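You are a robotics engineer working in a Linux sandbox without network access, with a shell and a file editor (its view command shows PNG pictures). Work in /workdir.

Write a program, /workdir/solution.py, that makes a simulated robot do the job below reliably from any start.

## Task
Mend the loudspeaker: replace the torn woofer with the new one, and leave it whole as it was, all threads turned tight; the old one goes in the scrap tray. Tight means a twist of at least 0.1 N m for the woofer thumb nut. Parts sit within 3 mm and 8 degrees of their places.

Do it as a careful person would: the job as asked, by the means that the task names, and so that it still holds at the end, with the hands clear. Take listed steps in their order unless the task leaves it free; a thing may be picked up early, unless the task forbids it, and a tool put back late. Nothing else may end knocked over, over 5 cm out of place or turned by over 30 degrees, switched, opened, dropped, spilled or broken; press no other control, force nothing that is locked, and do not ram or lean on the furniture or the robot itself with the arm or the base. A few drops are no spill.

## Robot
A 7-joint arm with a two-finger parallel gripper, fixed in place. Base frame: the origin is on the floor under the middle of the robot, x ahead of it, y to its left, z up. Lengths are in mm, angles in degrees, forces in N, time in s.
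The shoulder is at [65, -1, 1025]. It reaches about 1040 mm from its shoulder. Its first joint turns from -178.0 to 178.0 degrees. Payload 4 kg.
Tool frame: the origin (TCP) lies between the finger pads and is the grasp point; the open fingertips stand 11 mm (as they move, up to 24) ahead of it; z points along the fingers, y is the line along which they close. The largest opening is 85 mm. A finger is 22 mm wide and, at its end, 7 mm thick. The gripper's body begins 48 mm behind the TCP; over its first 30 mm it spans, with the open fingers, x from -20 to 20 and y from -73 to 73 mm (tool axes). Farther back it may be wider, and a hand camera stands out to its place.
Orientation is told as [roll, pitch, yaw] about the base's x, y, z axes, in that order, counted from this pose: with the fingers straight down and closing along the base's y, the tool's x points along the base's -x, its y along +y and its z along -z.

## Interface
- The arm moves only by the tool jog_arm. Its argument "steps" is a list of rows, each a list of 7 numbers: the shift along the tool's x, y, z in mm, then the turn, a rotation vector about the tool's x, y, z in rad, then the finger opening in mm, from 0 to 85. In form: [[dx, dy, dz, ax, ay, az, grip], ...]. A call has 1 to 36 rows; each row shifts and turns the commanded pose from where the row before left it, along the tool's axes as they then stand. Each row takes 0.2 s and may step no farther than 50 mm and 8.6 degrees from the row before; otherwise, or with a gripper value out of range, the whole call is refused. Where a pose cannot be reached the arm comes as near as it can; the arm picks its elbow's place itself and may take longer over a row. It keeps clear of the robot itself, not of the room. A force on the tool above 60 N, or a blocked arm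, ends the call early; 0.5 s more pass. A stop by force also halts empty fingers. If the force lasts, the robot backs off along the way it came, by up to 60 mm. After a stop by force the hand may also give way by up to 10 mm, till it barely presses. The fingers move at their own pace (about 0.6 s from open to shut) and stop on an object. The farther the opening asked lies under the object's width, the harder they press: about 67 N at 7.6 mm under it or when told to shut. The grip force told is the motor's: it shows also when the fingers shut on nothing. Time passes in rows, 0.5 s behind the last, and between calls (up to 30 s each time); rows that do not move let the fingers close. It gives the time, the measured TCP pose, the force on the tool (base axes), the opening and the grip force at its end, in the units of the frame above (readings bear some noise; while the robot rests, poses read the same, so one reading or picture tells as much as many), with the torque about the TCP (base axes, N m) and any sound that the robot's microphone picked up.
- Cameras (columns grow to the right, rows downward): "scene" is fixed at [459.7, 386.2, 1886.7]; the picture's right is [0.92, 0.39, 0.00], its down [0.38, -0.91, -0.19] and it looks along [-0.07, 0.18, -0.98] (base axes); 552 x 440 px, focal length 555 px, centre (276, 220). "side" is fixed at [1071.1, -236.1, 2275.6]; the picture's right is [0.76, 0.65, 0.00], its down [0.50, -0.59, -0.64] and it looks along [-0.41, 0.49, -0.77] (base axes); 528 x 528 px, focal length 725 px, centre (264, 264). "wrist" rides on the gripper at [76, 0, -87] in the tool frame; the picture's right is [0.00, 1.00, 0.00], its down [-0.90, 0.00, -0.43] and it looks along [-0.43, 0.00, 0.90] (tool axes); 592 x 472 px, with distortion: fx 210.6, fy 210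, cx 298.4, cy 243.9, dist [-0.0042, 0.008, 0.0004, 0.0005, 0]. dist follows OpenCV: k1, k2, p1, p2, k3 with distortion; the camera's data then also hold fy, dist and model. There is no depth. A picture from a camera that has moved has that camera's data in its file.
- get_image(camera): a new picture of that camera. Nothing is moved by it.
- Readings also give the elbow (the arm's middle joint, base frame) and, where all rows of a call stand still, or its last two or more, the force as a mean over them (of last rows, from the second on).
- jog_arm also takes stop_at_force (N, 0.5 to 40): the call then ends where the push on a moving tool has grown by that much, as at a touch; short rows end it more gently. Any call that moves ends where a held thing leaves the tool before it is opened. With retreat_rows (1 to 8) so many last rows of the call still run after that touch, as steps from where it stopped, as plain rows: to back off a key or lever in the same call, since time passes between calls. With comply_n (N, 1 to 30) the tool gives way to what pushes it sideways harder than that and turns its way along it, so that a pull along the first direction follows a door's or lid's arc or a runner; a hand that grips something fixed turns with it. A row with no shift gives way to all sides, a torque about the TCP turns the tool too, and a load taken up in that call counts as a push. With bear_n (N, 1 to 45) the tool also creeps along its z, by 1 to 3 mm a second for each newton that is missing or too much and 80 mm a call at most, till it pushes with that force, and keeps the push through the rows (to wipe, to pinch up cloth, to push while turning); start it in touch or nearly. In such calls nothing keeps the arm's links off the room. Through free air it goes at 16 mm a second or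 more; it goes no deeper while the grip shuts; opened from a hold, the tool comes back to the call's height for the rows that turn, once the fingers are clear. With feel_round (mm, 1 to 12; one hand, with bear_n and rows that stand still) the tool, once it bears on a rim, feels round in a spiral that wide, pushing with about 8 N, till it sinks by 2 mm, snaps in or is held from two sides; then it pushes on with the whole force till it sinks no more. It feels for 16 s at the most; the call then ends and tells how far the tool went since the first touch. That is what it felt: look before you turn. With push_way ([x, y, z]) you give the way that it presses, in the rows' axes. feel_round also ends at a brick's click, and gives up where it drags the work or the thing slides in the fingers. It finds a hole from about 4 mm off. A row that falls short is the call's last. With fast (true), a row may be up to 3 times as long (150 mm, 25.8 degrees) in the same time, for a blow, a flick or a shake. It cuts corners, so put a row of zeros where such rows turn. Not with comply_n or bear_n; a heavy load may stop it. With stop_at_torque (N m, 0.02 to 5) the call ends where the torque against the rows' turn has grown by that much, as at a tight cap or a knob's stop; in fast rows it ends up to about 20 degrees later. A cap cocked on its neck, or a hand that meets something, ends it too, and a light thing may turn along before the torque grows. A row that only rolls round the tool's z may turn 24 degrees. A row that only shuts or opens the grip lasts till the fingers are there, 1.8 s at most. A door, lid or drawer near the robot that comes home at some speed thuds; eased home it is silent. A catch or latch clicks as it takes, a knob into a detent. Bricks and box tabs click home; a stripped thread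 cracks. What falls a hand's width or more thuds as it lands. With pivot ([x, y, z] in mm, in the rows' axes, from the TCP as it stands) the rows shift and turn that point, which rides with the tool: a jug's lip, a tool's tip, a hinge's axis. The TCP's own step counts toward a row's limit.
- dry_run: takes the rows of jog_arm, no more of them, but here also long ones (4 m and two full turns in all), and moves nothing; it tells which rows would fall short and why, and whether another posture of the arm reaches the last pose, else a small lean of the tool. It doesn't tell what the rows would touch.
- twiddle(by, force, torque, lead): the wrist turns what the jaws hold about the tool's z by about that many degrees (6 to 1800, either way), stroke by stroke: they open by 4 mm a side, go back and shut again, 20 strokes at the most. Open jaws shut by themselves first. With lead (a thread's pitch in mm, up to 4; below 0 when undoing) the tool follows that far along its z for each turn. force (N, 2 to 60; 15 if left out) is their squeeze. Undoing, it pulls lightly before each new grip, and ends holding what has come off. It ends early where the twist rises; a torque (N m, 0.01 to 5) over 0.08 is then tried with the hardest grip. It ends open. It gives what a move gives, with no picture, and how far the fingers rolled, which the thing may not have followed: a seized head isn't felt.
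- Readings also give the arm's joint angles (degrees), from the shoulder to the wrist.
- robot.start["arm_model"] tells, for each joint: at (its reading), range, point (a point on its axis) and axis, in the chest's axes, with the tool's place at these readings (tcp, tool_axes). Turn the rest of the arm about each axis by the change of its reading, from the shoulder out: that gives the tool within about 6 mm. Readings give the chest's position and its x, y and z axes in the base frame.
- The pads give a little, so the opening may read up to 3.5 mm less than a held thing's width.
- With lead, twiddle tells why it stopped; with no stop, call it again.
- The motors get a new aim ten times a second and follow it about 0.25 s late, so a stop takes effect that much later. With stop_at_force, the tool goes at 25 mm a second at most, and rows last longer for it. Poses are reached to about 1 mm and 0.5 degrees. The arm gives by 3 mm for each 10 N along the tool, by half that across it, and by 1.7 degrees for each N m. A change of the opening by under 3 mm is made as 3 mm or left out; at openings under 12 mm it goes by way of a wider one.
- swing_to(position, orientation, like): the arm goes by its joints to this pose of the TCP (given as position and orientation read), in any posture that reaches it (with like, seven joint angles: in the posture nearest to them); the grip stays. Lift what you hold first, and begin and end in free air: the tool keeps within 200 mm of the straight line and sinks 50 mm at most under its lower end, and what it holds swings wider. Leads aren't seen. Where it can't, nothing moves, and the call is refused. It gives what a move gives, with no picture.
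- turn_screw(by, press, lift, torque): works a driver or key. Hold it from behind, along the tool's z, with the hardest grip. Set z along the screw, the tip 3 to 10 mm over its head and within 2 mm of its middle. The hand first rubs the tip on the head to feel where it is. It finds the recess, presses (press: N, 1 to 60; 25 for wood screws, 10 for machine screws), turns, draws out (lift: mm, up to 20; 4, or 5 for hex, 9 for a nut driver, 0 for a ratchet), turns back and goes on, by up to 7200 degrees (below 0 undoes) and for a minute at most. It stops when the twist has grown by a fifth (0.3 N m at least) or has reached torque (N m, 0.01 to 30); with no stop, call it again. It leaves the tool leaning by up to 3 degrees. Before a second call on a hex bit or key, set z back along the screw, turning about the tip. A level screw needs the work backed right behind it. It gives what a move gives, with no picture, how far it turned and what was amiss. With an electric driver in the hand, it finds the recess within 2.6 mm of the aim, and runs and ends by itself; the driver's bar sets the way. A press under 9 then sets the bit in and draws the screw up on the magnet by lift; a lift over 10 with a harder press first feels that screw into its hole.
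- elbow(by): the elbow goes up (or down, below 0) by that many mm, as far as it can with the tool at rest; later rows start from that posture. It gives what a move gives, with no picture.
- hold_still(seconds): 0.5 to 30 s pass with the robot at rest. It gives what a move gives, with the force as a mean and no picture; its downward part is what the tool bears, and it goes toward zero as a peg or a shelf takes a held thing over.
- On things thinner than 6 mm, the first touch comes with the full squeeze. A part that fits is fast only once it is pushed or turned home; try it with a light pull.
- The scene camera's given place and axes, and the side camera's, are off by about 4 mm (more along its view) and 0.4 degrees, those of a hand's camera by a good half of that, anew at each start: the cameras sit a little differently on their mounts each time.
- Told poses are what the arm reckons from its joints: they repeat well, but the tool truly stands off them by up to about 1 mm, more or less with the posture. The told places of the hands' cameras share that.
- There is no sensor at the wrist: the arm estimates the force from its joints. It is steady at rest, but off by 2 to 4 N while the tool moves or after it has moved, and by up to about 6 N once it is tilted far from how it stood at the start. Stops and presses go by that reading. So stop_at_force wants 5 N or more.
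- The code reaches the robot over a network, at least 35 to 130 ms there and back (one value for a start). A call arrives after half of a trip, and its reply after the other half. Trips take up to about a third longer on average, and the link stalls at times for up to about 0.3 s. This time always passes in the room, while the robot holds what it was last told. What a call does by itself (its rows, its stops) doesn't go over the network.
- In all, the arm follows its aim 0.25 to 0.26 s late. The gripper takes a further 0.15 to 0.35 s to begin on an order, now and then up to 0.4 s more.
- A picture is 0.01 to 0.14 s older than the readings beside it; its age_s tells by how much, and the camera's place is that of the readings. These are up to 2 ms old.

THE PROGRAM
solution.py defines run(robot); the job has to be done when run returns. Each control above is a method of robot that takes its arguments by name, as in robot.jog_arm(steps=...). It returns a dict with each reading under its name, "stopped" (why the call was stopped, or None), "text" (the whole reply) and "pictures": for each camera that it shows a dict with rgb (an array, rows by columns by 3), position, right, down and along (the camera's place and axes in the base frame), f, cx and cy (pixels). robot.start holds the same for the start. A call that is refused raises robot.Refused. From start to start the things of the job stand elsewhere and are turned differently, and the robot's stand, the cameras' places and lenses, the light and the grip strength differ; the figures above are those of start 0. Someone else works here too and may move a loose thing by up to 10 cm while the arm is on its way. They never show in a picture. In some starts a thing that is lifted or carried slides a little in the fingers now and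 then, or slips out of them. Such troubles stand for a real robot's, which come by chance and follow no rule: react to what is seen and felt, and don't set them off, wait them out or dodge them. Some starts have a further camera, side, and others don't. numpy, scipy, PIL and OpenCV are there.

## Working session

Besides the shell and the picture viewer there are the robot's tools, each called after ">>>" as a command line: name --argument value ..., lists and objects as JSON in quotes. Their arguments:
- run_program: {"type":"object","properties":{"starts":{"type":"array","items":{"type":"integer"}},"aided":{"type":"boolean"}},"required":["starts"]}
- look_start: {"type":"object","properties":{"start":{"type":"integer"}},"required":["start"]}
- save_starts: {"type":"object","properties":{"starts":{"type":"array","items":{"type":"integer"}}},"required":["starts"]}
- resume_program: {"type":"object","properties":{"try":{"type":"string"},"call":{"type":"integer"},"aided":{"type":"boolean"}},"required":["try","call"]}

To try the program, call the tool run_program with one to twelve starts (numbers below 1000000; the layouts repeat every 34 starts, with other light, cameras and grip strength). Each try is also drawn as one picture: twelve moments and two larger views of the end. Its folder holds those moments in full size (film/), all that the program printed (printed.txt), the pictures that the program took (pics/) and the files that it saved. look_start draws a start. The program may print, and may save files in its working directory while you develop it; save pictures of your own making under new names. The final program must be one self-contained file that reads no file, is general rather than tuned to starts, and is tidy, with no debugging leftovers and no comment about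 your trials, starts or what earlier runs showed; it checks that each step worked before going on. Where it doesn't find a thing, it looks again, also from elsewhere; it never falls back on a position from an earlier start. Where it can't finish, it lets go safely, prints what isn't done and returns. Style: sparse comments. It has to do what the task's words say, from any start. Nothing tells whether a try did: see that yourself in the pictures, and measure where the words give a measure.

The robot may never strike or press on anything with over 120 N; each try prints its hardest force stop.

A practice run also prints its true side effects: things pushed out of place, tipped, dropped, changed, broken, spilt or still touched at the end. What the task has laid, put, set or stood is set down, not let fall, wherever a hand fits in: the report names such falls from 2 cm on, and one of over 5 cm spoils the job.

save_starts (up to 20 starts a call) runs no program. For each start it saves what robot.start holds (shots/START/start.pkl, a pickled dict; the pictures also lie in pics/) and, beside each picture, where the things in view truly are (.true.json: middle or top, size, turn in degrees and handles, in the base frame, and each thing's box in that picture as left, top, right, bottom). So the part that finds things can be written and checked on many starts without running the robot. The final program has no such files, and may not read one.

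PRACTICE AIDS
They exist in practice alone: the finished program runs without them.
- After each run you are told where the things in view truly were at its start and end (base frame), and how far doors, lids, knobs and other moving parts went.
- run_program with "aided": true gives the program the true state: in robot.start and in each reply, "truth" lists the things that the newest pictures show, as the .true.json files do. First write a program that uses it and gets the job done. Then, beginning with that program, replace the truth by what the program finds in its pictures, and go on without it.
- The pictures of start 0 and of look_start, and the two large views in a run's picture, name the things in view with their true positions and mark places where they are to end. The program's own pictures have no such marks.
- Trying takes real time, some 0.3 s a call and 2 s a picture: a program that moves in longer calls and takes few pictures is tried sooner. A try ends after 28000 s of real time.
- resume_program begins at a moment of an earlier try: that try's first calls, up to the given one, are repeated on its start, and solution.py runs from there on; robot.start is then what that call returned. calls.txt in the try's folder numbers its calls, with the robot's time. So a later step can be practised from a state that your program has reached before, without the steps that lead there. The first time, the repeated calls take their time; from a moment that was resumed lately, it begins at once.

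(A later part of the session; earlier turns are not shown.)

>>> run_program --starts '[2,5,9,13,17,21,23,24,27,29,31,33]' --aided true

```text
start 2: the program ran to its end; ended at 2406 s after 1071 calls; force stops 0; side effects: none; picture: runs/023_start2/film.png
truly, at the start (base frame, mm): new woofer middle [410.0, 550.0, 790.0], turned 3.0 degrees; woofer thumb nut middle [464.0, 361.0, 872.0], turned -45.0 degrees; woofer thumb nut middle [537.0, 434.0, 872.0], turned -45.0 degrees; woofer thumb nut middle [537.0, 287.0, 872.0], turned -45.0 degrees; woofer thumb nut middle [611.0, 361.0, 872.0], turned -45.0 degrees; speaker guard middle [537.0, 361.0, 878.0], turned -45.0 degrees; torn woofer middle [537.0, 361.0, 840.0], turned -45.0 degrees; scrap tray top [764.0, 156.0, 763.0], turned -45.0 degrees; loudspeaker middle [566.0, 332.0, 816.0], turned -45.0 degrees; repair board middle [534.0, 336.0, 754.0], turned -45.0 degrees
truly, at the end (base frame, mm): new woofer middle [537.0, 361.0, 840.0], turned 45.0 degrees; woofer thumb nut middle [463.0, 361.0, 872.0], turned 153.0 degrees; woofer thumb nut middle [537.0, 435.0, 872.0], turned 127.0 degrees; woofer thumb nut middle [537.0, 287.0, 872.0], turned 71.0 degrees; woofer thumb nut middle [782.0, 443.0, 759.0], turned 179.0 degrees; speaker guard middle [202.0, 618.0, 774.0], turned -45.0 degrees; torn woofer middle [765.0, 159.0, 794.0], turned -45.0 degrees; scrap tray top [764.0, 156.0, 763.0], turned -45.0 degrees; loudspeaker middle [565.0, 333.0, 816.0], turned -45.0 degrees; repair board middle [534.0, 336.0, 754.0], turned -45.0 degrees; scrap tray middle [764.0, 156.0, 771.0], turned -45.0 degrees; pencil middle [541.0, 647.0, 753.0], turned -45.0 degrees; speaker leaflet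 middle [945.0, 249.0, 895.0], turned -57.0 degrees; pencil middle [524.0, 664.0, 753.0], turned -45.0 degrees; pencil middle [507.0, 681.0, 753.0], turned -45.0 degrees; pencil middle [490.0, 698.0, 753.0], turned -45.0 degrees
truly, parts that move: heavy stapler lever turns from 0 (shut) to 32 (open) degrees: -0 at the start, -0 to -0 on the way, -0 at the end; postal scale tare key slides from 0 (shut) to 3 (open) mm: -0 at the start, -0 to -0 on the way, -0 at the end; label printer print key slides from 0 (shut) to 3 (open) mm: -0 at the start, -0 to -0 on the way, -0 at the end; hole punch lever turns from 0 (shut) to 34 (open) degrees: -0 at the start, -0 to -0 on the way, -0 at the end; hole punch chad tray slides from 0 (shut) to 120 (open) mm: 0 at the start, 0 to 0 on the way, -0 at the end
FAILED tightening nut 2 the nut cannot be got at
done

start 5: the program ran to its end; ended at 2314 s after 1078 calls; force stops 0; side effects: none; picture: runs/023_start5/film.png
truly, at the start (base frame, mm): new woofer middle [288.0, 409.0, 790.0], turned -151.0 degrees; woofer thumb nut middle [393.0, 219.0, 872.0], turned -45.0 degrees; woofer thumb nut middle [467.0, 293.0, 872.0], turned -45.0 degrees; woofer thumb nut middle [467.0, 146.0, 872.0], turned -45.0 degrees; woofer thumb nut middle [540.0, 219.0, 872.0], turned -45.0 degrees; speaker guard middle [467.0, 219.0, 878.0], turned -45.0 degrees; torn woofer middle [467.0, 219.0, 840.0], turned -45.0 degrees; scrap tray top [693.0, 14.0, 763.0], turned -45.0 degrees; loudspeaker middle [495.0, 191.0, 816.0], turned -45.0 degrees; repair board middle [463.0, 195.0, 754.0], turned -45.0 degrees
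truly, at the end (base frame, mm): new woofer middle [466.0, 218.0, 840.0], turned -135.0 degrees; woofer thumb nut middle [393.0, 218.0, 872.0], turned -99.0 degrees; woofer thumb nut middle [466.0, 292.0, 872.0], turned 31.0 degrees; woofer thumb nut middle [467.0, 145.0, 872.0], turned -166.0 degrees; woofer thumb nut middle [540.0, 218.0, 872.0], turned -150.0 degrees; speaker guard middle [107.0, 505.0, 774.0], turned -46.0 degrees; torn woofer middle [693.0, 15.0, 794.0], turned -45.0 degrees; scrap tray top [693.0, 14.0, 763.0], turned -45.0 degrees; loudspeaker middle [495.0, 190.0, 816.0], turned -45.0 degrees; repair board middle [463.0, 194.0, 754.0], turned -45.0 degrees; scrap tray middle [693.0, 14.0, 771.0], turned -45.0 degrees; speaker leaflet middle [851.0, 109.0, 893.0], turned -45.0 degrees; pencil middle [470.0, 506.0, 753.0], turned -45.0 degrees; pencil middle [453.0, 523.0, 753.0], turned -45.0 degrees; pencil middle [436.0, 540.0, 753.0], turned -45.0 degrees; pencil middle [419.0, 557.0, 753.0], turned -45.0 degrees
truly, parts that move: heavy stapler lever turns from 0 (shut) to 32 (open) degrees: -0 at the start, -0 to -0 on the way, -0 at the end; label printer print key slides from 0 (shut) to 3 (open) mm: -0 at the start, -0 to -0 on the way, -0 at the end; postal scale pan slides from 0 (shut) to 12 (open) mm: 0.5 at the start, 0.5 to 0.5 on the way, 0.5 at the end; hole punch lever turns from 0 (shut) to 34 (open) degrees: -0 at the start, -0 to -0 on the way, -0 at the end; hole punch chad tray slides from 0 (shut) to 120 (open) mm: 0 at the start, 0 to 0 on the way, 0 at the end
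done

start 9: the program ran to its end; ended at 2719 s after 1227 calls; force stops 0; side effects: none; picture: runs/023_start9/film.png
truly, at the start (base frame, mm): new woofer middle [95.0, 521.0, 790.0], turned -131.0 degrees; woofer thumb nut middle [273.0, 483.0, 872.0], turned 0.0 degrees; woofer thumb nut middle [273.0, 587.0, 872.0], turned 0.0 degrees; woofer thumb nut middle [377.0, 483.0, 872.0], turned 0.0 degrees; woofer thumb nut middle [377.0, 587.0, 872.0], turned 0.0 degrees; speaker guard middle [325.0, 535.0, 878.0], turned 0.0 degrees; torn woofer middle [325.0, 535.0, 840.0], turned 0.0 degrees; scrap tray top [630.0, 550.0, 763.0], turned 0.0 degrees; loudspeaker middle [365.0, 535.0, 816.0], turned 0.0 degrees; repair board middle [340.0, 515.0, 754.0], turned 0.0 degrees
truly, at the end (base frame, mm): new woofer middle [325.0, 535.0, 840.0], turned -90.0 degrees; woofer thumb nut middle [272.0, 482.0, 872.0], turned 116.0 degrees; woofer thumb nut middle [272.0, 586.0, 872.0], turned -97.0 degrees; woofer thumb nut middle [376.0, 482.0, 872.0], turned -54.0 degrees; woofer thumb nut middle [376.0, 586.0, 872.0], turned 101.0 degrees; speaker guard middle [-101.0, 479.0, 774.0], turned 0.0 degrees; torn woofer middle [629.0, 550.0, 794.0], turned 0.0 degrees; scrap tray top [630.0, 550.0, 763.0], turned 0.0 degrees; loudspeaker middle [364.0, 534.0, 816.0], turned 0.0 degrees; repair board middle [340.0, 515.0, 754.0], turned 0.0 degrees; scrap tray middle [630.0, 550.0, 771.0], turned 0.0 degrees; speaker leaflet middle [675.0, 728.0, 893.0], turned 0.0 degrees; pencil middle [125.0, 740.0, 753.0], turned 0.0 degrees; pencil middle [101.0, 740.0, 753.0], turned 0.0 degrees; pencil middle [77.0, 740.0, 753.0], turned 0.0 degrees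; pencil middle [53.0, 740.0, 753.0], turned 0.0 degrees
truly, parts that move: heavy stapler lever turns from 0 (shut) to 32 (open) degrees: -0 at the start, -0 to -0 on the way, -0 at the end; label printer print key slides from 0 (shut) to 3 (open) mm: -0 at the start, -0 to -0 on the way, -0 at the end; postal scale tare key slides from 0 (shut) to 3 (open) mm: -0 at the start, -0 to -0 on the way, -0 at the end; postal scale power key slides from 0 (shut) to 3 (open) mm: -0 at the start, -0 to -0 on the way, -0 at the end; hole punch lever turns from 0 (shut) to 34 (open) degrees: -0 at the start, -0 to -0 on the way, -0 at the end; hole punch chad tray slides from 0 (shut) to 120 (open) mm: 0 at the start, 0 to 0 on the way, 0 at the end; adding machine four key slides from 0 (shut) to 3 (open) mm: -0 at the start, -0 to -0 on the way, -0 at the end; adding machine five key slides from 0 (shut) to 3 (open) mm: -0 at the start, -0 to -0 on the way, -0 at the end
done

start 13: the program ran to its end; ended at 2159 s after 915 calls; force stops 0; side effects: none; picture: runs/023_start13/film.png
truly, at the start (base frame, mm): new woofer middle [73.0, 662.0, 790.0], turned -74.0 degrees; woofer thumb nut middle [223.0, 533.0, 872.0], turned 0.0 degrees; woofer thumb nut middle [223.0, 637.0, 872.0], turned 0.0 degrees; woofer thumb nut middle [327.0, 533.0, 872.0], turned 0.0 degrees; woofer thumb nut middle [327.0, 637.0, 872.0], turned 0.0 degrees; speaker guard middle [275.0, 585.0, 878.0], turned 0.0 degrees; torn woofer middle [275.0, 585.0, 840.0], turned 0.0 degrees; scrap tray top [580.0, 600.0, 763.0], turned 0.0 degrees
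truly, at the end (base frame, mm): new woofer middle [276.0, 585.0, 840.0], turned -90.0 degrees; woofer thumb nut middle [223.0, 533.0, 872.0], turned -76.0 degrees; woofer thumb nut middle [224.0, 637.0, 872.0], turned -7.0 degrees; woofer thumb nut middle [327.0, 533.0, 872.0], turned -80.0 degrees; woofer thumb nut middle [328.0, 637.0, 872.0], turned 5.0 degrees; speaker guard middle [-115.0, 530.0, 774.0], turned 0.0 degrees; torn woofer middle [579.0, 600.0, 794.0], turned 0.0 degrees; scrap tray top [580.0, 600.0, 763.0], turned 0.0 degrees; loudspeaker middle [316.0, 585.0, 816.0], turned 0.0 degrees; repair board middle [290.0, 565.0, 754.0], turned 0.0 degrees; scrap tray middle [580.0, 600.0, 771.0], turned 0.0 degrees; speaker leaflet middle [625.0, 778.0, 893.0], turned 0.0 degrees; pencil middle [75.0, 790.0, 753.0], turned 0.0 degrees; pencil middle [51.0, 790.0, 753.0], turned 0.0 degrees; pencil middle [27.0, 790.0, 753.0], turned 0.0 degrees; pencil middle [3.0, 790.0, 753.0], turned 0.0 degrees
truly, parts that move: heavy stapler lever turns from 0 (shut) to 32 (open) degrees: -0 at the start, -0 to -0 on the way, -0 at the end; adding machine one key slides from 0 (shut) to 3 (open) mm: -0 at the start, -0 to -0 on the way, -0 at the end; hole punch lever turns from 0 (shut) to 34 (open) degrees: -0 at the start, -0 to -0 on the way, -0 at the end; hole punch chad tray slides from 0 (shut) to 120 (open) mm: 0 at the start, 0 to 0 on the way, 0 at the end; adding machine two key slides from 0 (shut) to 3 (open) mm: -0 at the start, -0 to -0 on the way, -0 at the end; adding machine three key slides from 0 (shut) to 3 (open) mm: -0 at the start, -0 to -0 on the way, -0 at the end; adding machine four key slides from 0 (shut) to 3 (open) mm: -0 at the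 start, -0 to -0 on the way, -0 at the end; adding machine plus key slides from 0 (shut) to 3 (open) mm: -0 at the start, -0 to -0 on the way, -0 at the end
done

start 17: the program ran to its end; ended at 2201 s after 973 calls; force stops 0; side effects: none; picture: runs/023_start17/film.png
truly, at the start (base frame, mm): new woofer middle [222.0, 388.0, 790.0], turned -131.0 degrees; woofer thumb nut middle [358.0, 255.0, 872.0], turned -45.0 degrees; woofer thumb nut middle [431.0, 328.0, 872.0], turned -45.0 degrees; woofer thumb nut middle [431.0, 181.0, 872.0], turned -45.0 degrees; woofer thumb nut middle [505.0, 255.0, 872.0], turned -45.0 degrees; speaker guard middle [431.0, 255.0, 878.0], turned -45.0 degrees; torn woofer middle [431.0, 255.0, 840.0], turned -45.0 degrees; scrap tray top [658.0, 50.0, 763.0], turned -45.0 degrees; loudspeaker middle [460.0, 226.0, 816.0], turned -45.0 degrees; repair board middle [428.0, 230.0, 754.0], turned -45.0 degrees
truly, at the end (base frame, mm): new woofer middle [430.0, 254.0, 840.0], turned -134.0 degrees; woofer thumb nut middle [356.0, 253.0, 872.0], turned 115.0 degrees; woofer thumb nut middle [429.0, 327.0, 872.0], turned 161.0 degrees; woofer thumb nut middle [430.0, 180.0, 872.0], turned -81.0 degrees; woofer thumb nut middle [503.0, 254.0, 872.0], turned 41.0 degrees; speaker guard middle [81.0, 525.0, 774.0], turned -46.0 degrees; torn woofer middle [656.0, 52.0, 794.0], turned -45.0 degrees; scrap tray top [657.0, 49.0, 763.0], turned -45.0 degrees; loudspeaker middle [458.0, 226.0, 816.0], turned -45.0 degrees; repair board middle [427.0, 230.0, 754.0], turned -45.0 degrees; scrap tray middle [657.0, 49.0, 771.0], turned -45.0 degrees; speaker leaflet middle [816.0, 144.0, 893.0], turned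 -45.0 degrees; pencil middle [435.0, 541.0, 753.0], turned -45.0 degrees; pencil middle [418.0, 558.0, 753.0], turned -45.0 degrees; pencil middle [401.0, 575.0, 753.0], turned -45.0 degrees
truly, parts that move: heavy stapler lever turns from 0 (shut) to 32 (open) degrees: -0 at the start, -0 to -0 on the way, -0 at the end; label printer print key slides from 0 (shut) to 3 (open) mm: -0 at the start, -0 to -0 on the way, -0 at the end; postal scale tare key slides from 0 (shut) to 3 (open) mm: -0 at the start, -0 to -0 on the way, -0 at the end; postal scale power key slides from 0 (shut) to 3 (open) mm: -0 at the start, -0 to -0 on the way, -0 at the end; hole punch lever turns from 0 (shut) to 34 (open) degrees: -0 at the start, -0 to -0 on the way, -0 at the end; hole punch chad tray slides from 0 (shut) to 120 (open) mm: 0 at the start, 0 to 0 on the way, 0 at the end; adding machine power key slides from 0 (shut) to 3 (open) mm: -0 at the start, -0 to -0 on the way, -0 at the end
done

start 21: the program ran to its end; ended at 2321 s after 1027 calls; force stops 0; side effects: none; picture: runs/023_start21/film.png
truly, at the start (base frame, mm): new woofer middle [365.0, 424.0, 790.0], turned -71.0 degrees; woofer thumb nut middle [499.0, 325.0, 872.0], turned -45.0 degrees; woofer thumb nut middle [573.0, 399.0, 872.0], turned -45.0 degrees; woofer thumb nut middle [573.0, 252.0, 872.0], turned -45.0 degrees; woofer thumb nut middle [646.0, 325.0, 872.0], turned -45.0 degrees; speaker guard middle [573.0, 325.0, 878.0], turned -45.0 degrees; torn woofer middle [573.0, 325.0, 840.0], turned -45.0 degrees; scrap tray top [799.0, 120.0, 763.0], turned -45.0 degrees
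truly, at the end (base frame, mm): new woofer middle [573.0, 325.0, 840.0], turned -45.0 degrees; woofer thumb nut middle [499.0, 325.0, 872.0], turned -127.0 degrees; woofer thumb nut middle [573.0, 399.0, 872.0], turned -94.0 degrees; woofer thumb nut middle [573.0, 252.0, 872.0], turned -65.0 degrees; woofer thumb nut middle [647.0, 325.0, 872.0], turned -5.0 degrees; speaker guard middle [242.0, 580.0, 774.0], turned -45.0 degrees; torn woofer middle [800.0, 122.0, 794.0], turned -45.0 degrees; scrap tray top [799.0, 120.0, 763.0], turned -45.0 degrees; loudspeaker middle [601.0, 297.0, 816.0], turned -45.0 degrees; repair board middle [569.0, 301.0, 754.0], turned -45.0 degrees; scrap tray middle [799.0, 120.0, 771.0], turned -45.0 degrees; speaker leaflet middle [957.0, 215.0, 893.0], turned -45.0 degrees; pencil middle [576.0, 612.0, 753.0], turned -45.0 degrees; pencil middle [559.0, 629.0, 753.0], turned -45.0 degrees; pencil middle [542.0, 646.0, 753.0], turned -45.0 degrees; pencil middle [525.0, 663.0, 753.0], turned -45.0 degrees
truly, parts that move: heavy stapler lever turns from 0 (shut) to 32 (open) degrees: -0 at the start, -0 to -0 on the way, -0 at the end; label printer print key slides from 0 (shut) to 3 (open) mm: -0 at the start, -0 to -0 on the way, -0 at the end; postal scale tare key slides from 0 (shut) to 3 (open) mm: -0 at the start, -0 to -0 on the way, -0 at the end; postal scale power key slides from 0 (shut) to 3 (open) mm: -0 at the start, -0 to -0 on the way, -0 at the end; hole punch lever turns from 0 (shut) to 34 (open) degrees: -0 at the start, -0 to -0 on the way, -0 at the end; hole punch chad tray slides from 0 (shut) to 120 (open) mm: 0 at the start, 0 to 0 on the way, 0 at the end
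done

start 23: the program ran to its end; ended at 2262 s after 1049 calls; force stops 0; side effects: none; picture: runs/023_start23/film.png
truly, at the start (base frame, mm): new woofer middle [87.0, 522.0, 790.0], turned -61.0 degrees; woofer thumb nut middle [273.0, 483.0, 872.0], turned 0.0 degrees; woofer thumb nut middle [273.0, 587.0, 872.0], turned 0.0 degrees; woofer thumb nut middle [377.0, 483.0, 872.0], turned 0.0 degrees; woofer thumb nut middle [377.0, 587.0, 872.0], turned 0.0 degrees; speaker guard middle [325.0, 535.0, 878.0], turned 0.0 degrees; torn woofer middle [325.0, 535.0, 840.0], turned 0.0 degrees; scrap tray top [630.0, 550.0, 763.0], turned 0.0 degrees
truly, at the end (base frame, mm): new woofer middle [326.0, 535.0, 840.0], turned -90.0 degrees; woofer thumb nut middle [273.0, 483.0, 872.0], turned -105.0 degrees; woofer thumb nut middle [273.0, 587.0, 872.0], turned 8.0 degrees; woofer thumb nut middle [377.0, 483.0, 872.0], turned -154.0 degrees; woofer thumb nut middle [377.0, 587.0, 872.0], turned 67.0 degrees; speaker guard middle [-110.0, 479.0, 774.0], turned 0.0 degrees; torn woofer middle [628.0, 550.0, 794.0], turned 0.0 degrees; scrap tray top [630.0, 550.0, 763.0], turned 0.0 degrees; loudspeaker middle [365.0, 535.0, 816.0], turned 0.0 degrees; repair board middle [340.0, 515.0, 754.0], turned 0.0 degrees; scrap tray middle [630.0, 550.0, 771.0], turned 0.0 degrees; speaker leaflet middle [675.0, 728.0, 893.0], turned 0.0 degrees; pencil middle [125.0, 740.0, 753.0], turned 0.0 degrees; pencil middle [101.0, 740.0, 753.0], turned 0.0 degrees; pencil middle [77.0, 740.0, 753.0], turned 0.0 degrees; pencil middle [53.0, 740.0, 753.0], turned 0.0 degrees
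truly, parts that move: heavy stapler lever turns from 0 (shut) to 32 (open) degrees: -0 at the start, -0 to -0 on the way, -0 at the end; label printer print key slides from 0 (shut) to 3 (open) mm: -0 at the start, -0 to -0 on the way, -0 at the end; postal scale tare key slides from 0 (shut) to 3 (open) mm: -0 at the start, -0 to -0 on the way, -0 at the end; hole punch lever turns from 0 (shut) to 34 (open) degrees: -0 at the start, -0 to -0 on the way, -0 at the end; hole punch chad tray slides from 0 (shut) to 120 (open) mm: 0 at the start, 0 to 0 on the way, 0 at the end; adding machine four key slides from 0 (shut) to 3 (open) mm: -0 at the start, -0 to -0 on the way, -0 at the end; adding machine three key slides from 0 (shut) to 3 (open) mm: -0 at the start, -0 to -0 on the way, -0 at the end; adding machine plus key slides from 0 (shut) to 3 (open) mm: -0 at the start, -0 to -0 on the way, -0 at the end
done

start 24: the program ran to its end; ended at 2309 s after 1047 calls; force stops 0; side effects: none; picture: runs/023_start24/film.png
truly, at the start (base frame, mm): new woofer middle [416.0, 463.0, 790.0], turned 154.0 degrees; woofer thumb nut middle [464.0, 290.0, 872.0], turned -45.0 degrees; woofer thumb nut middle [537.0, 364.0, 872.0], turned -45.0 degrees; woofer thumb nut middle [537.0, 216.0, 872.0], turned -45.0 degrees; woofer thumb nut middle [611.0, 290.0, 872.0], turned -45.0 degrees; speaker guard middle [537.0, 290.0, 878.0], turned -45.0 degrees; torn woofer middle [537.0, 290.0, 840.0], turned -45.0 degrees; scrap tray top [764.0, 85.0, 763.0], turned -45.0 degrees
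truly, at the end (base frame, mm): new woofer middle [537.0, 289.0, 840.0], turned 135.0 degrees; woofer thumb nut middle [463.0, 289.0, 872.0], turned 88.0 degrees; woofer thumb nut middle [537.0, 363.0, 872.0], turned -101.0 degrees; woofer thumb nut middle [537.0, 216.0, 872.0], turned 131.0 degrees; woofer thumb nut middle [674.0, 304.0, 769.0], turned 133.0 degrees; speaker guard middle [213.0, 538.0, 774.0], turned -45.0 degrees; torn woofer middle [764.0, 87.0, 794.0], turned -45.0 degrees; scrap tray top [764.0, 85.0, 763.0], turned -45.0 degrees; loudspeaker middle [565.0, 261.0, 816.0], turned -45.0 degrees; repair board middle [534.0, 265.0, 754.0], turned -45.0 degrees; scrap tray middle [764.0, 85.0, 771.0], turned -45.0 degrees; speaker leaflet middle [922.0, 179.0, 893.0], turned -45.0 degrees; pencil middle [541.0, 576.0, 753.0], turned -45.0 degrees; pencil middle [524.0, 593.0, 753.0], turned -45.0 degrees; pencil middle [507.0, 610.0, 753.0], turned -45.0 degrees; pencil middle [490.0, 627.0, 753.0], turned -45.0 degrees
truly, parts that move: heavy stapler lever turns from 0 (shut) to 32 (open) degrees: -0 at the start, -0 to -0 on the way, -0 at the end; label printer print key slides from 0 (shut) to 3 (open) mm: -0 at the start, -0 to -0 on the way, -0 at the end; postal scale tare key slides from 0 (shut) to 3 (open) mm: -0 at the start, -0 to -0 on the way, -0 at the end; postal scale power key slides from 0 (shut) to 3 (open) mm: -0 at the start, -0 to -0 on the way, -0 at the end; hole punch lever turns from 0 (shut) to 34 (open) degrees: -0 at the start, -0 to -0 on the way, -0 at the end; hole punch chad tray slides from 0 (shut) to 120 (open) mm: 0 at the start, 0 to 0 on the way, 0 at the end; adding machine power key slides from 0 (shut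) to 3 (open) mm: -0 at the start, -0 to -0 on the way, -0 at the end
FAILED tightening nut 2 the nut cannot be got at
done

start 27: the program ran to its end; ended at 2359 s after 1016 calls; force stops 0; side effects: none; picture: runs/023_start27/film.png
truly, at the start (base frame, mm): new woofer middle [720.0, -14.0, 790.0], turned 77.0 degrees; woofer thumb nut middle [583.0, -173.0, 872.0], turned -90.0 degrees; woofer thumb nut middle [687.0, -173.0, 872.0], turned -90.0 degrees; woofer thumb nut middle [583.0, -277.0, 872.0], turned -90.0 degrees; woofer thumb nut middle [687.0, -277.0, 872.0], turned -90.0 degrees; speaker guard middle [635.0, -225.0, 878.0], turned -90.0 degrees; torn woofer middle [635.0, -225.0, 840.0], turned -90.0 degrees; scrap tray top [650.0, -530.0, 763.0], turned -90.0 degrees; loudspeaker middle [635.0, -265.0, 816.0], turned -90.0 degrees
truly, at the end (base frame, mm): new woofer middle [634.0, -225.0, 840.0], turned 90.0 degrees; woofer thumb nut middle [582.0, -173.0, 872.0], turned -9.0 degrees; woofer thumb nut middle [686.0, -172.0, 872.0], turned -148.0 degrees; woofer thumb nut middle [583.0, -277.0, 872.0], turned -61.0 degrees; woofer thumb nut middle [687.0, -276.0, 872.0], turned 17.0 degrees; speaker guard middle [580.0, 169.0, 774.0], turned -90.0 degrees; torn woofer middle [649.0, -529.0, 794.0], turned -90.0 degrees; scrap tray top [650.0, -530.0, 763.0], turned -90.0 degrees; loudspeaker middle [635.0, -264.0, 816.0], turned -90.0 degrees; repair board middle [615.0, -240.0, 754.0], turned -90.0 degrees; scrap tray middle [650.0, -530.0, 771.0], turned -90.0 degrees; speaker leaflet middle [828.0, -575.0, 893.0], turned -90.0 degrees; pencil middle [840.0, -25.0, 753.0], turned -90.0 degrees; pencil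 middle [840.0, -1.0, 753.0], turned -90.0 degrees; pencil middle [840.0, 23.0, 753.0], turned -90.0 degrees; pencil middle [840.0, 47.0, 753.0], turned -90.0 degrees
truly, parts that move: heavy stapler lever turns from 0 (shut) to 32 (open) degrees: -0 at the start, -0 to -0 on the way, -0 at the end; label printer print key slides from 0 (shut) to 3 (open) mm: -0 at the start, -0 to -0 on the way, -0 at the end; postal scale tare key slides from 0 (shut) to 3 (open) mm: -0 at the start, -0 to -0 on the way, -0 at the end; hole punch lever turns from 0 (shut) to 34 (open) degrees: -0 at the start, -0 to -0 on the way, -0 at the end; hole punch chad tray slides from 0 (shut) to 120 (open) mm: 0 at the start, 0 to 0 on the way, 0 at the end
done

start 29: the program ran to its end; ended at 2249 s after 1011 calls; force stops 0; side effects: none; picture: runs/023_start29/film.png
truly, at the start (base frame, mm): new woofer middle [33.0, 528.0, 790.0], turned 151.0 degrees; woofer thumb nut middle [223.0, 483.0, 872.0], turned 0.0 degrees; woofer thumb nut middle [223.0, 587.0, 872.0], turned 0.0 degrees; woofer thumb nut middle [327.0, 483.0, 872.0], turned 0.0 degrees; woofer thumb nut middle [327.0, 587.0, 872.0], turned 0.0 degrees; speaker guard middle [275.0, 535.0, 878.0], turned 0.0 degrees; torn woofer middle [275.0, 535.0, 840.0], turned 0.0 degrees; scrap tray top [580.0, 550.0, 763.0], turned 0.0 degrees
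truly, at the end (base frame, mm): new woofer middle [274.0, 535.0, 840.0], turned -180.0 degrees; woofer thumb nut middle [222.0, 483.0, 872.0], turned 6.0 degrees; woofer thumb nut middle [222.0, 587.0, 872.0], turned -104.0 degrees; woofer thumb nut middle [326.0, 483.0, 872.0], turned 47.0 degrees; woofer thumb nut middle [326.0, 587.0, 872.0], turned -17.0 degrees; speaker guard middle [-164.0, 478.0, 774.0], turned 0.0 degrees; torn woofer middle [579.0, 551.0, 794.0], turned 0.0 degrees; scrap tray top [580.0, 550.0, 763.0], turned 0.0 degrees; loudspeaker middle [314.0, 535.0, 816.0], turned 0.0 degrees; repair board middle [290.0, 515.0, 754.0], turned 0.0 degrees; scrap tray middle [580.0, 550.0, 771.0], turned 0.0 degrees; speaker leaflet middle [625.0, 729.0, 893.0], turned 0.0 degrees; pencil middle [75.0, 740.0, 753.0], turned 0.0 degrees; pencil middle [51.0, 740.0, 753.0], turned 0.0 degrees; pencil middle [27.0, 740.0, 753.0], turned 0.0 degrees; pencil middle [3.0, 740.0, 753.0], turned 0.0 degrees
truly, parts that move: heavy stapler lever turns from 0 (shut) to 32 (open) degrees: -0 at the start, -0 to -0 on the way, -0 at the end; label printer print key slides from 0 (shut) to 3 (open) mm: -0 at the start, -0 to -0 on the way, -0 at the end; postal scale tare key slides from 0 (shut) to 3 (open) mm: -0 at the start, -0 to -0 on the way, -0 at the end; postal scale power key slides from 0 (shut) to 3 (open) mm: -0 at the start, -0 to -0 on the way, -0 at the end; hole punch lever turns from 0 (shut) to 34 (open) degrees: -0 at the start, -0 to -0 on the way, -0 at the end; hole punch chad tray slides from 0 (shut) to 120 (open) mm: 0 at the start, 0 to 0 on the way, 0 at the end; adding machine plus key slides from 0 (shut) to 3 (open) mm: -0 at the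 start, -0 to -0 on the way, -0 at the end; adding machine minus key slides from 0 (shut) to 3 (open) mm: -0 at the start, -0 to -0 on the way, -0 at the end
done

start 31: the program ran to its end; ended at 2325 s after 1008 calls; force stops 0; side effects: none; picture: runs/023_start31/film.png
truly, at the start (base frame, mm): new woofer middle [-7.0, 580.0, 790.0], turned 5.0 degrees; woofer thumb nut middle [123.0, 433.0, 872.0], turned 0.0 degrees; woofer thumb nut middle [123.0, 537.0, 872.0], turned 0.0 degrees; woofer thumb nut middle [227.0, 433.0, 872.0], turned 0.0 degrees; woofer thumb nut middle [227.0, 537.0, 872.0], turned 0.0 degrees; speaker guard middle [175.0, 485.0, 878.0], turned 0.0 degrees; torn woofer middle [175.0, 485.0, 840.0], turned 0.0 degrees; scrap tray top [480.0, 500.0, 763.0], turned 0.0 degrees; loudspeaker middle [215.0, 485.0, 816.0], turned 0.0 degrees; repair board middle [190.0, 465.0, 754.0], turned 0.0 degrees
truly, at the end (base frame, mm): new woofer middle [176.0, 484.0, 840.0], turned 0.0 degrees; woofer thumb nut middle [123.0, 432.0, 872.0], turned -91.0 degrees; woofer thumb nut middle [123.0, 536.0, 872.0], turned 130.0 degrees; woofer thumb nut middle [227.0, 432.0, 872.0], turned -8.0 degrees; woofer thumb nut middle [227.0, 536.0, 872.0], turned 146.0 degrees; speaker guard middle [-216.0, 432.0, 774.0], turned 0.0 degrees; torn woofer middle [479.0, 501.0, 794.0], turned 0.0 degrees; scrap tray top [480.0, 500.0, 763.0], turned 0.0 degrees; loudspeaker middle [215.0, 484.0, 816.0], turned 0.0 degrees; repair board middle [190.0, 465.0, 754.0], turned 0.0 degrees; scrap tray middle [480.0, 500.0, 771.0], turned 0.0 degrees; speaker leaflet middle [525.0, 678.0, 893.0], turned 0.0 degrees; pencil middle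 [-25.0, 690.0, 753.0], turned 0.0 degrees; pencil middle [-49.0, 690.0, 753.0], turned 0.0 degrees; pencil middle [-73.0, 690.0, 753.0], turned 0.0 degrees; pencil middle [-97.0, 690.0, 753.0], turned 0.0 degrees
truly, parts that move: heavy stapler lever turns from 0 (shut) to 32 (open) degrees: -0 at the start, -0 to -0 on the way, -0 at the end; label printer print key slides from 0 (shut) to 3 (open) mm: -0 at the start, -0 to -0 on the way, -0 at the end; postal scale tare key slides from 0 (shut) to 3 (open) mm: -0 at the start, -0 to -0 on the way, -0 at the end; postal scale power key slides from 0 (shut) to 3 (open) mm: -0 at the start, -0 to -0 on the way, -0 at the end; hole punch lever turns from 0 (shut) to 34 (open) degrees: -0 at the start, -0 to -0 on the way, -0 at the end; hole punch chad tray slides from 0 (shut) to 120 (open) mm: 0 at the start, 0 to 0 on the way, 0 at the end; adding machine zero key slides from 0 (shut) to 3 (open) mm: -0 at the start, -0 to -0 on the way, -0 at the end; adding machine total key slides from 0 (shut) to 3 (open) mm: -0 at the start, -0 to -0 on the way, -0 at the end
done

start 33: the program ran to its end; ended at 2305 s after 1046 calls; force stops 0; side effects: none; picture: runs/023_start33/film.png
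truly, at the start (base frame, mm): new woofer middle [38.0, 527.0, 790.0], turned -108.0 degrees; woofer thumb nut middle [223.0, 483.0, 872.0], turned 0.0 degrees; woofer thumb nut middle [223.0, 587.0, 872.0], turned 0.0 degrees; woofer thumb nut middle [327.0, 483.0, 872.0], turned 0.0 degrees; woofer thumb nut middle [327.0, 587.0, 872.0], turned 0.0 degrees; speaker guard middle [275.0, 535.0, 878.0], turned 0.0 degrees; torn woofer middle [275.0, 535.0, 840.0], turned 0.0 degrees; scrap tray top [580.0, 550.0, 763.0], turned 0.0 degrees; loudspeaker middle [315.0, 535.0, 816.0], turned 0.0 degrees; repair board middle [290.0, 515.0, 754.0], turned 0.0 degrees
truly, at the end (base frame, mm): new woofer middle [276.0, 535.0, 840.0], turned -90.0 degrees; woofer thumb nut middle [223.0, 484.0, 872.0], turned -97.0 degrees; woofer thumb nut middle [224.0, 588.0, 872.0], turned 12.0 degrees; woofer thumb nut middle [327.0, 483.0, 872.0], turned 168.0 degrees; woofer thumb nut middle [328.0, 587.0, 872.0], turned -151.0 degrees; speaker guard middle [-158.0, 482.0, 774.0], turned -1.0 degrees; torn woofer middle [580.0, 551.0, 794.0], turned 0.0 degrees; scrap tray top [580.0, 550.0, 763.0], turned 0.0 degrees; loudspeaker middle [315.0, 535.0, 816.0], turned 0.0 degrees; repair board middle [290.0, 515.0, 754.0], turned 0.0 degrees; scrap tray middle [580.0, 550.0, 771.0], turned 0.0 degrees; speaker leaflet middle [625.0, 728.0, 893.0], turned 0.0 degrees; pencil middle [75.0, 740.0, 753.0], turned 0.0 degrees; pencil middle [51.0, 740.0, 753.0], turned 0.0 degrees; pencil middle [27.0, 740.0, 753.0], turned 0.0 degrees
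truly, parts that move: heavy stapler lever turns from 0 (shut) to 32 (open) degrees: -0 at the start, -0 to -0 on the way, -0 at the end; label printer print key slides from 0 (shut) to 3 (open) mm: -0 at the start, -0 to -0 on the way, -0 at the end; postal scale tare key slides from 0 (shut) to 3 (open) mm: -0 at the start, -0 to -0 on the way, -0 at the end; hole punch lever turns from 0 (shut) to 34 (open) degrees: -0 at the start, -0 to -0 on the way, -0 at the end; adding machine one key slides from 0 (shut) to 3 (open) mm: -0 at the start, -0 to -0 on the way, -0 at the end; hole punch chad tray slides from 0 (shut) to 120 (open) mm: 0 at the start, 0 to 0 on the way, 0 at the end; adding machine zero key slides from 0 (shut) to 3 (open) mm: -0 at the start, -0 to -0 on the way, -0 at the end; adding machine total key slides from 0 (shut) to 3 (open) mm: -0 at the start, -0 to -0 on the way, -0 at the end
done
```

```bash
cd /workdir && rm -rf src_v4 && cp -r src src_v4; cat runs/023_start*/log.txt | grep -E "^! " | sed -E 's/ +/ /g' | sort | uniq -c | sort -rn; grep -c "INJECT" runs/023_start*/log.txt | tr '\n' ' ' | sed 's/runs.023_start//g; s/.log.txt//g'; echo; grep -h "left the tool" runs/023_start*/log.txt | wc -l; grep -B5 -m1 "^!  retrieve" runs/023_start24/log.txt | cut -c1-230; grep -E "^!  retrieve" runs/023_start2/log.txt | sort | uniq -c
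```

```text
     46 ! seat Dropped injected
     23 ! retrieve Trouble something is in the way of the hand
     11 ! locate Trouble a nut lies on the bench
     11 ! bring Trouble a nut lies on the bench
      6 ! set_down Dropped injected
      5 ! stand_up Dropped it slipped out of the fingers
      4 ! retrieve Trouble the nut could not be gripped
      2 ! locate Trouble the nut cannot be got at
      2 ! fit_nut Trouble the nut cannot be got at
      2 ! bring Trouble the nut cannot be got at
      1 ! take Trouble the nut could not be gripped
      1 ! stand_up Trouble the arm was stopped on its way
      1 ! stand_up Trouble the arm does not reach
      1 ! set_down Trouble the arm was stopped on its way
      1 ! set_down Trouble the arm does not reach
      1 ! seat Trouble the nut does not go into place
      1 ! put_back Trouble the arm was stopped on its way
      1 ! locate Trouble the arm was stopped on its way
      1 ! find Trouble the arm was stopped on its way
      1 ! bring Trouble the arm was stopped on its way
13:8 17:8 2:7 21:8 23:8 24:7 27:8 29:8 31:8 33:7 5:8 9:8 
6
   = track_speaker  -> None  
  #645 jog 1  t1410 (0.9 -24.9 94.5 y0.3 t-0.0,-0.0) F [2.1, -0.2, -1.9] Tz 0.03 gap 85.1 0.1 j7 -6.7 ez1340 
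  #646 jog 3  t1412 (76.6 83.8 95.0 y-0.1 t-5.0,0.0) F [1.0, 1.0, -1.2] Tz 0.01 gap 34.8 0.1 j7 12.3 ez1204 
  #647 jog 15 stop_at_force=15 t1416 (82.4 99.1 22.7 y-0.0 t-5.1,0.0) F [-0.8, 1.9, 0.5] Tz 0.04 gap 34.8 0.2 j7 11.4 ez1174 ["stopped in row 10: the force on the tool changed by as much as was asked; the commanded pose now lies o
  #648 jog 2  t1417 (76.2 83.5 94.0 y-0.1 t-5.0,0.0) F [-0.2, 1.5, -0.1] Tz 0.14 gap 34.8 0.0 j7 12.2 ez1207 
!  retrieve Trouble something is in the way of the hand
     12 !  retrieve Trouble something is in the way of the hand
```

```bash
cd /workdir && for f in $(grep -lE "stopped on its way|does not reach" runs/023_start*/log.txt); do echo "== $f"; grep -E -B3 "^! .*(stopped on its way|does not reach)" $f | grep -v "^--" | cut -c1-260 | head -30; done
```

```text
== runs/023_start31/log.txt
  #406 jog 2  t933 (106.9 -50.0 55.8 y-123.7 t17.6,26.5) F [0.6, 0.0, -1.3] Tz 0.03 gap 18.0 30.9 j7 -73.0 ez1354 
  #407 jog 15  t937 (124.0 -36.1 64.8 y-160.6 t-46.3,-13.0) F [-1.1, -0.2, -2.8] Tz 0.1 gap 18.0 30.7 j7 -130.8 ez1182 ['out of reach, approached as far as the arm can: row 15 (row 15: joint 6 at its end (1 is at the shoulder); short by 1.0 mm and 5.0 degrees)
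  #408 jog 7 stop_at_force=12 t939 (124.2 -35.9 54.6 y-161.6 t-47.6,-13.8) F [-1.8, 0.0, -2.8] Tz 0.32 gap 18.0 30.8 j7 -131.5 ez1169 ['out of reach, approached as far as the arm can: row 3 (row 3: joint 6 at its end (1 is at the shoulder); short by 4.0 mm and
!  set_down Trouble the arm does not reach
!  stand_up Trouble the arm does not reach
  #410 jog 36 stop_at_force=10 t943 (122.5 -32.8 24.4 y-161.4 t-46.2,-15.1) F [-1.4, 0.6, -0.4] Tz 0.14 gap 18.0 31.1 j7 -132.7 ez1163 ["stopped in row 14: the force on the tool changed by as much as was asked; the commanded pose now lies on the row's line, as
  #411 jog 1  t944 (122.7 -33.9 24.3 y-161.4 t-46.1,-15.1) F [-1.6, 0.3, -3.2] Tz 0.09 gap 26.8 0.1 j7 -132.7 ez1164 
  #412 jog 1  t945 (117.8 -18.0 39.4 y-161.3 t-45.8,-15.2) F [-1.0, -0.4, -2.5] Tz 0.21 gap 26.8 0.1 j7 -133.3 ez1155 ['out of reach, approached as far as the arm can: row 1 (row 1: joint 6 at its end (1 is at the shoulder); short by 11.0 mm and 0.0 degrees)']
!  put_back Trouble the arm was stopped on its way
!  locate Trouble the arm was stopped on its way
!  bring Trouble the arm was stopped on its way
== runs/023_start33/log.txt
   = take (-273.5 -536.2 -827.0 y0.3 t-0.0,-0.0) -> None  held (0.0 0.0 -33.7 y0.0 t-0.0,0.0)
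  #360 jog 3  t813 (52.0 -52.2 67.8 y112.5 t0.2,0.1) F [-0.1, 0.2, -1.4] Tz 0.04 gap 11.6 0.0 j7 109.3 ez1277 
  #361 jog 1  t813 (52.1 -52.0 69.1 y112.5 t0.2,0.1) F [0.2, -0.5, -1.2] Tz 0.1 gap 13.2 0.1 j7 109.3 ez1279 ['stopped in row 1: the held thing left the tool; the commanded pose is now the measured one']
!  find Trouble the arm was stopped on its way
== runs/023_start5/log.txt
  #954 jog 15 stop_at_force=7.00 t2009 (126.2 -35.7 22.9 y-167.8 t-53.1,-11.5) F [1.6, -0.6, -1.8] Tz 0.1 gap 17.2 27.7 j7 -130.5 ez1149 ["stopped in row 10: the force on the tool changed by as much as was asked; the commanded pose now lies on the row's line, 
  #955 jog 1  t2010 (126.2 -35.7 22.8 y-167.8 t-53.1,-11.5) F [1.6, -0.2, -2.7] Tz 0.1 gap 26.4 0.1 j7 -130.5 ez1149 
  #956 jog 1  t2011 (122.5 -19.3 35.6 y-167.7 t-52.8,-11.6) F [0.8, -1.4, -1.2] Tz 0.15 gap 26.4 0.0 j7 -131.4 ez1144 ['out of reach, approached as far as the arm can: row 1 (row 1: joint 6 at its end (1 is at the shoulder); short by 13.0 mm and 0.0 degrees)']
!  set_down Trouble the arm was stopped on its way
!  stand_up Trouble the arm was stopped on its way
```

```bash
cd /workdir && grep -B4 -E "^! +stand_up Dropped" runs/023_start*/log.txt | sed 's/runs.023_start//; s/.log.txt//' | cut -c1-170; echo; grep -B14 -E "^! +seat Trouble the nut does not" runs/023_start*/log.txt | sed 's/runs.023_start//; s/.log.txt//' | cut -c1-200
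```

```text
13-  #327 jog 2  t788 (56.4 -16.2 45.2 y120.8 t16.4,-27.6) F [0.0, -0.3, -1.1] Tz 0.22 gap 26.4 0.0 j7 84.7 ez1308 
13-  #328 jog 5 stop_at_force=12 t790 (65.1 -10.3 28.9 y120.9 t16.6,-27.5) F [-2.1, 0.5, 2.9] Tz 0.12 gap 26.4 0.5 j7 84.2 ez1297 
13-  #329 jog 1  t791 (65.7 -11.3 29.2 y120.8 t16.7,-27.5) F [-1.9, 0.3, 3.3] Tz 0.06 gap 17.9 30.8 j7 84.0 ez1298 
13-  #330 jog 2  t792 (65.8 -10.5 67.9 y120.8 t16.6,-27.5) F [-1.8, 1.7, -0.6] Tz -0.16 gap 9.1 0.1 j7 89.2 ez1314 ['stopped in row 2: the held thing left the tool; the c
13:!  stand_up Dropped it slipped out of the fingers
--
23-  #611 jog 2  t1200 (-98.0 -77.6 44.8 y139.1 t23.9,-20.7) F [0.8, -1.0, 1.5] Tz 0.25 gap 26.0 0.1 j7 77.4 ez1369 
23-  #612 jog 5 stop_at_force=12 t1201 (-90.9 -69.6 29.5 y139.2 t23.9,-20.7) F [-1.5, -4.5, 5.7] Tz 0.07 gap 26.4 0.3 j7 75.3 ez1357 
23-  #613 jog 1  t1203 (-90.4 -69.2 31.2 y139.1 t24.3,-21.0) F [1.7, -3.5, 6.2] Tz 0.13 gap 14.7 22.5 j7 74.8 ez1358 
23-  #614 jog 2  t1204 (-90.7 -68.9 72.7 y139.2 t24.1,-20.6) F [-0.4, -0.9, 1.3] Tz 0.14 gap 9.2 0.1 j7 85.0 ez1376 ['stopped in row 2: the held thing left the tool; the 
23:!  stand_up Dropped it slipped out of the fingers
--
33-  #890 jog 5 stop_at_force=12 t1945 (72.8 -78.3 27.1 y-169.1 t31.5,5.9) F [-1.2, -0.4, -1.5] Tz 0.06 gap 25.6 0.0 j7 -89.9 ez1379 
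33-  #891 jog 1  t1946 (74.4 -78.5 26.8 y-169.2 t31.5,5.7) F [1.9, 1.0, -0.7] Tz 0.14 gap 18.0 27.4 j7 -89.8 ez1379 
33-  #892 jog 2  t1948 (72.7 -78.9 68.2 y-169.2 t31.5,5.8) F [-0.8, -0.5, -1.7] Tz 0.02 gap 18.0 27.9 j7 -95.1 ez1395 
33-  #893 jog 27  t1950 (76.2 -71.6 71.6 y-100.8 t38.3,12.1) F [-1.9, -0.1, -1.8] Tz 0.1 gap 9.2 0.1 j7 -30.3 ez1363 ['stopped in row 10: the held thing left the tool; th
33:!  stand_up Dropped it slipped out of the fingers
--
9-  #379 jog 5 stop_at_force=12 t863 (68.7 -74.7 30.8 y143.7 t25.6,-18.9) F [-1.4, -3.3, 5.3] Tz -0.29 gap 25.9 0.5 j7 107.8 ez1313 
9-  #380 jog 1  t865 (69.5 -74.7 32.2 y144.0 t25.8,-19.0) F [0.3, -3.5, 6.6] Tz -0.21 gap 16.0 30.9 j7 108.2 ez1313 
9-  #381 jog 2  t866 (68.8 -74.7 72.8 y143.9 t25.5,-18.6) F [0.3, -0.5, -2.1] Tz -0.04 gap 14.4 25.5 j7 116.7 ez1329 
9-  #382 jog 21  t866 (69.4 -74.3 73.1 y142.1 t26.1,-18.1) F [0.0, -0.5, -0.8] Tz -0.11 gap 9.0 0.1 j7 115.2 ez1329 ['stopped in row 1: the held thing left the tool; the 
9:!  stand_up Dropped it slipped out of the fingers
--
9-  #1073 jog 2  t2355 (90.2 -80.8 43.4 y-135.1 t22.7,22.7) F [1.1, -1.5, 0.5] Tz -0.13 gap 25.9 0.1 j7 -66.9 ez1315 
9-  #1074 jog 5 stop_at_force=12 t2357 (84.4 -74.2 30.5 y-135.1 t22.7,22.6) F [2.4, -3.4, 5.9] Tz -0.18 gap 26.2 0.6 j7 -66.7 ez1311 
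9-  #1075 jog 1  t2358 (83.3 -72.9 31.1 y-135.0 t23.0,22.8) F [1.4, -2.1, 7.5] Tz -0.13 gap 16.0 33.3 j7 -66.6 ez1311 
9-  #1076 jog 2  t2359 (82.9 -73.4 55.9 y-135.1 t22.6,22.9) F [0.8, 0.7, -0.4] Tz -0.01 gap 11.5 11.7 j7 -68.7 ez1320 ['stopped in row 2: the held thing left the tool; th
9:!  stand_up Dropped it slipped out of the fingers

5-  #595 jog 2  t1184 (-51.5 -52.3 36.0 y-161.9 t0.2,-0.0) F [1.0, -0.4, -0.5] Tz 0.05 gap 25.6 0.1 j7 -147.8 ez1412 
5-  #596 jog 6  t1186 (-52.5 -51.3 36.6 y-161.9 t0.2,-0.0) F [-0.1, -1.9, -0.4] Tz 0.05 gap 25.6 0.0 j7 -147.9 ez1412 
5-  #597 jog 6  t1187 (-51.8 -52.3 35.6 y-162.2 t-0.3,0.0) F [0.0, -2.8, -0.7] Tz 0.17 gap 25.6 0.1 j7 -148.1 ez1411 
5-  #598 jog 14 fast=True t1193 (-51.8 -51.7 40.3 y137.7 t-0.4,0.1) F [1.6, -2.6, -0.7] Tz 0.1 gap 17.2 29.5 j7 90.0 ez1233 
5-   = undo  -> None  
5-   = take (-175.4 -484.3 -827.0 y45.0 t0.0,0.0) -> None  held (0.0 0.0 -27.3 y0.0 t-0.0,0.0)
5-  #599 jog 1  t1194 (-51.5 -51.8 47.8 y137.8 t-0.4,0.1) F [0.1, -1.4, 0.1] Tz 0.05 gap 17.2 29.3 j7 90.5 ez1236 
5-  #600 hol 0 seconds=0.50 t1195 (-51.6 -51.8 47.5 y137.7 t-0.4,0.1) F [0.1, -1.3, 0.1] Tz 0.06 gap 17.2 29.7 j7 90.5 ez1236 
5-  #601 PIC wrist
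5-     truth new(0,0,-19)/0 nut(-52,-52,28)/0 nut(-111,39,-90)/0 nut(80,-41,10)/0 nut(79,43,10)/0 spe(-457,-52,-85)/3 tor(304,17,-65)/0 scr(304,16,-88)/0
5-     fit 1 views 36 (-53.1 -53.9 20.3 y137.7 t-0.4,0.1) q0.88 
5-     fit 1 views 36 (-49.2 -49.0 20.2 y137.7 t-0.4,0.1) q0.29 
5-     fit 1 views 36 (-53.1 -53.9 20.3 y137.7 t-0.4,0.1) q0.88 
5-   = check_grip  -> 2.38  held (-0.2 2.4 -27.3 y0.0 t-0.0,-0.0)
5:!  seat Trouble the nut does not go into place
```

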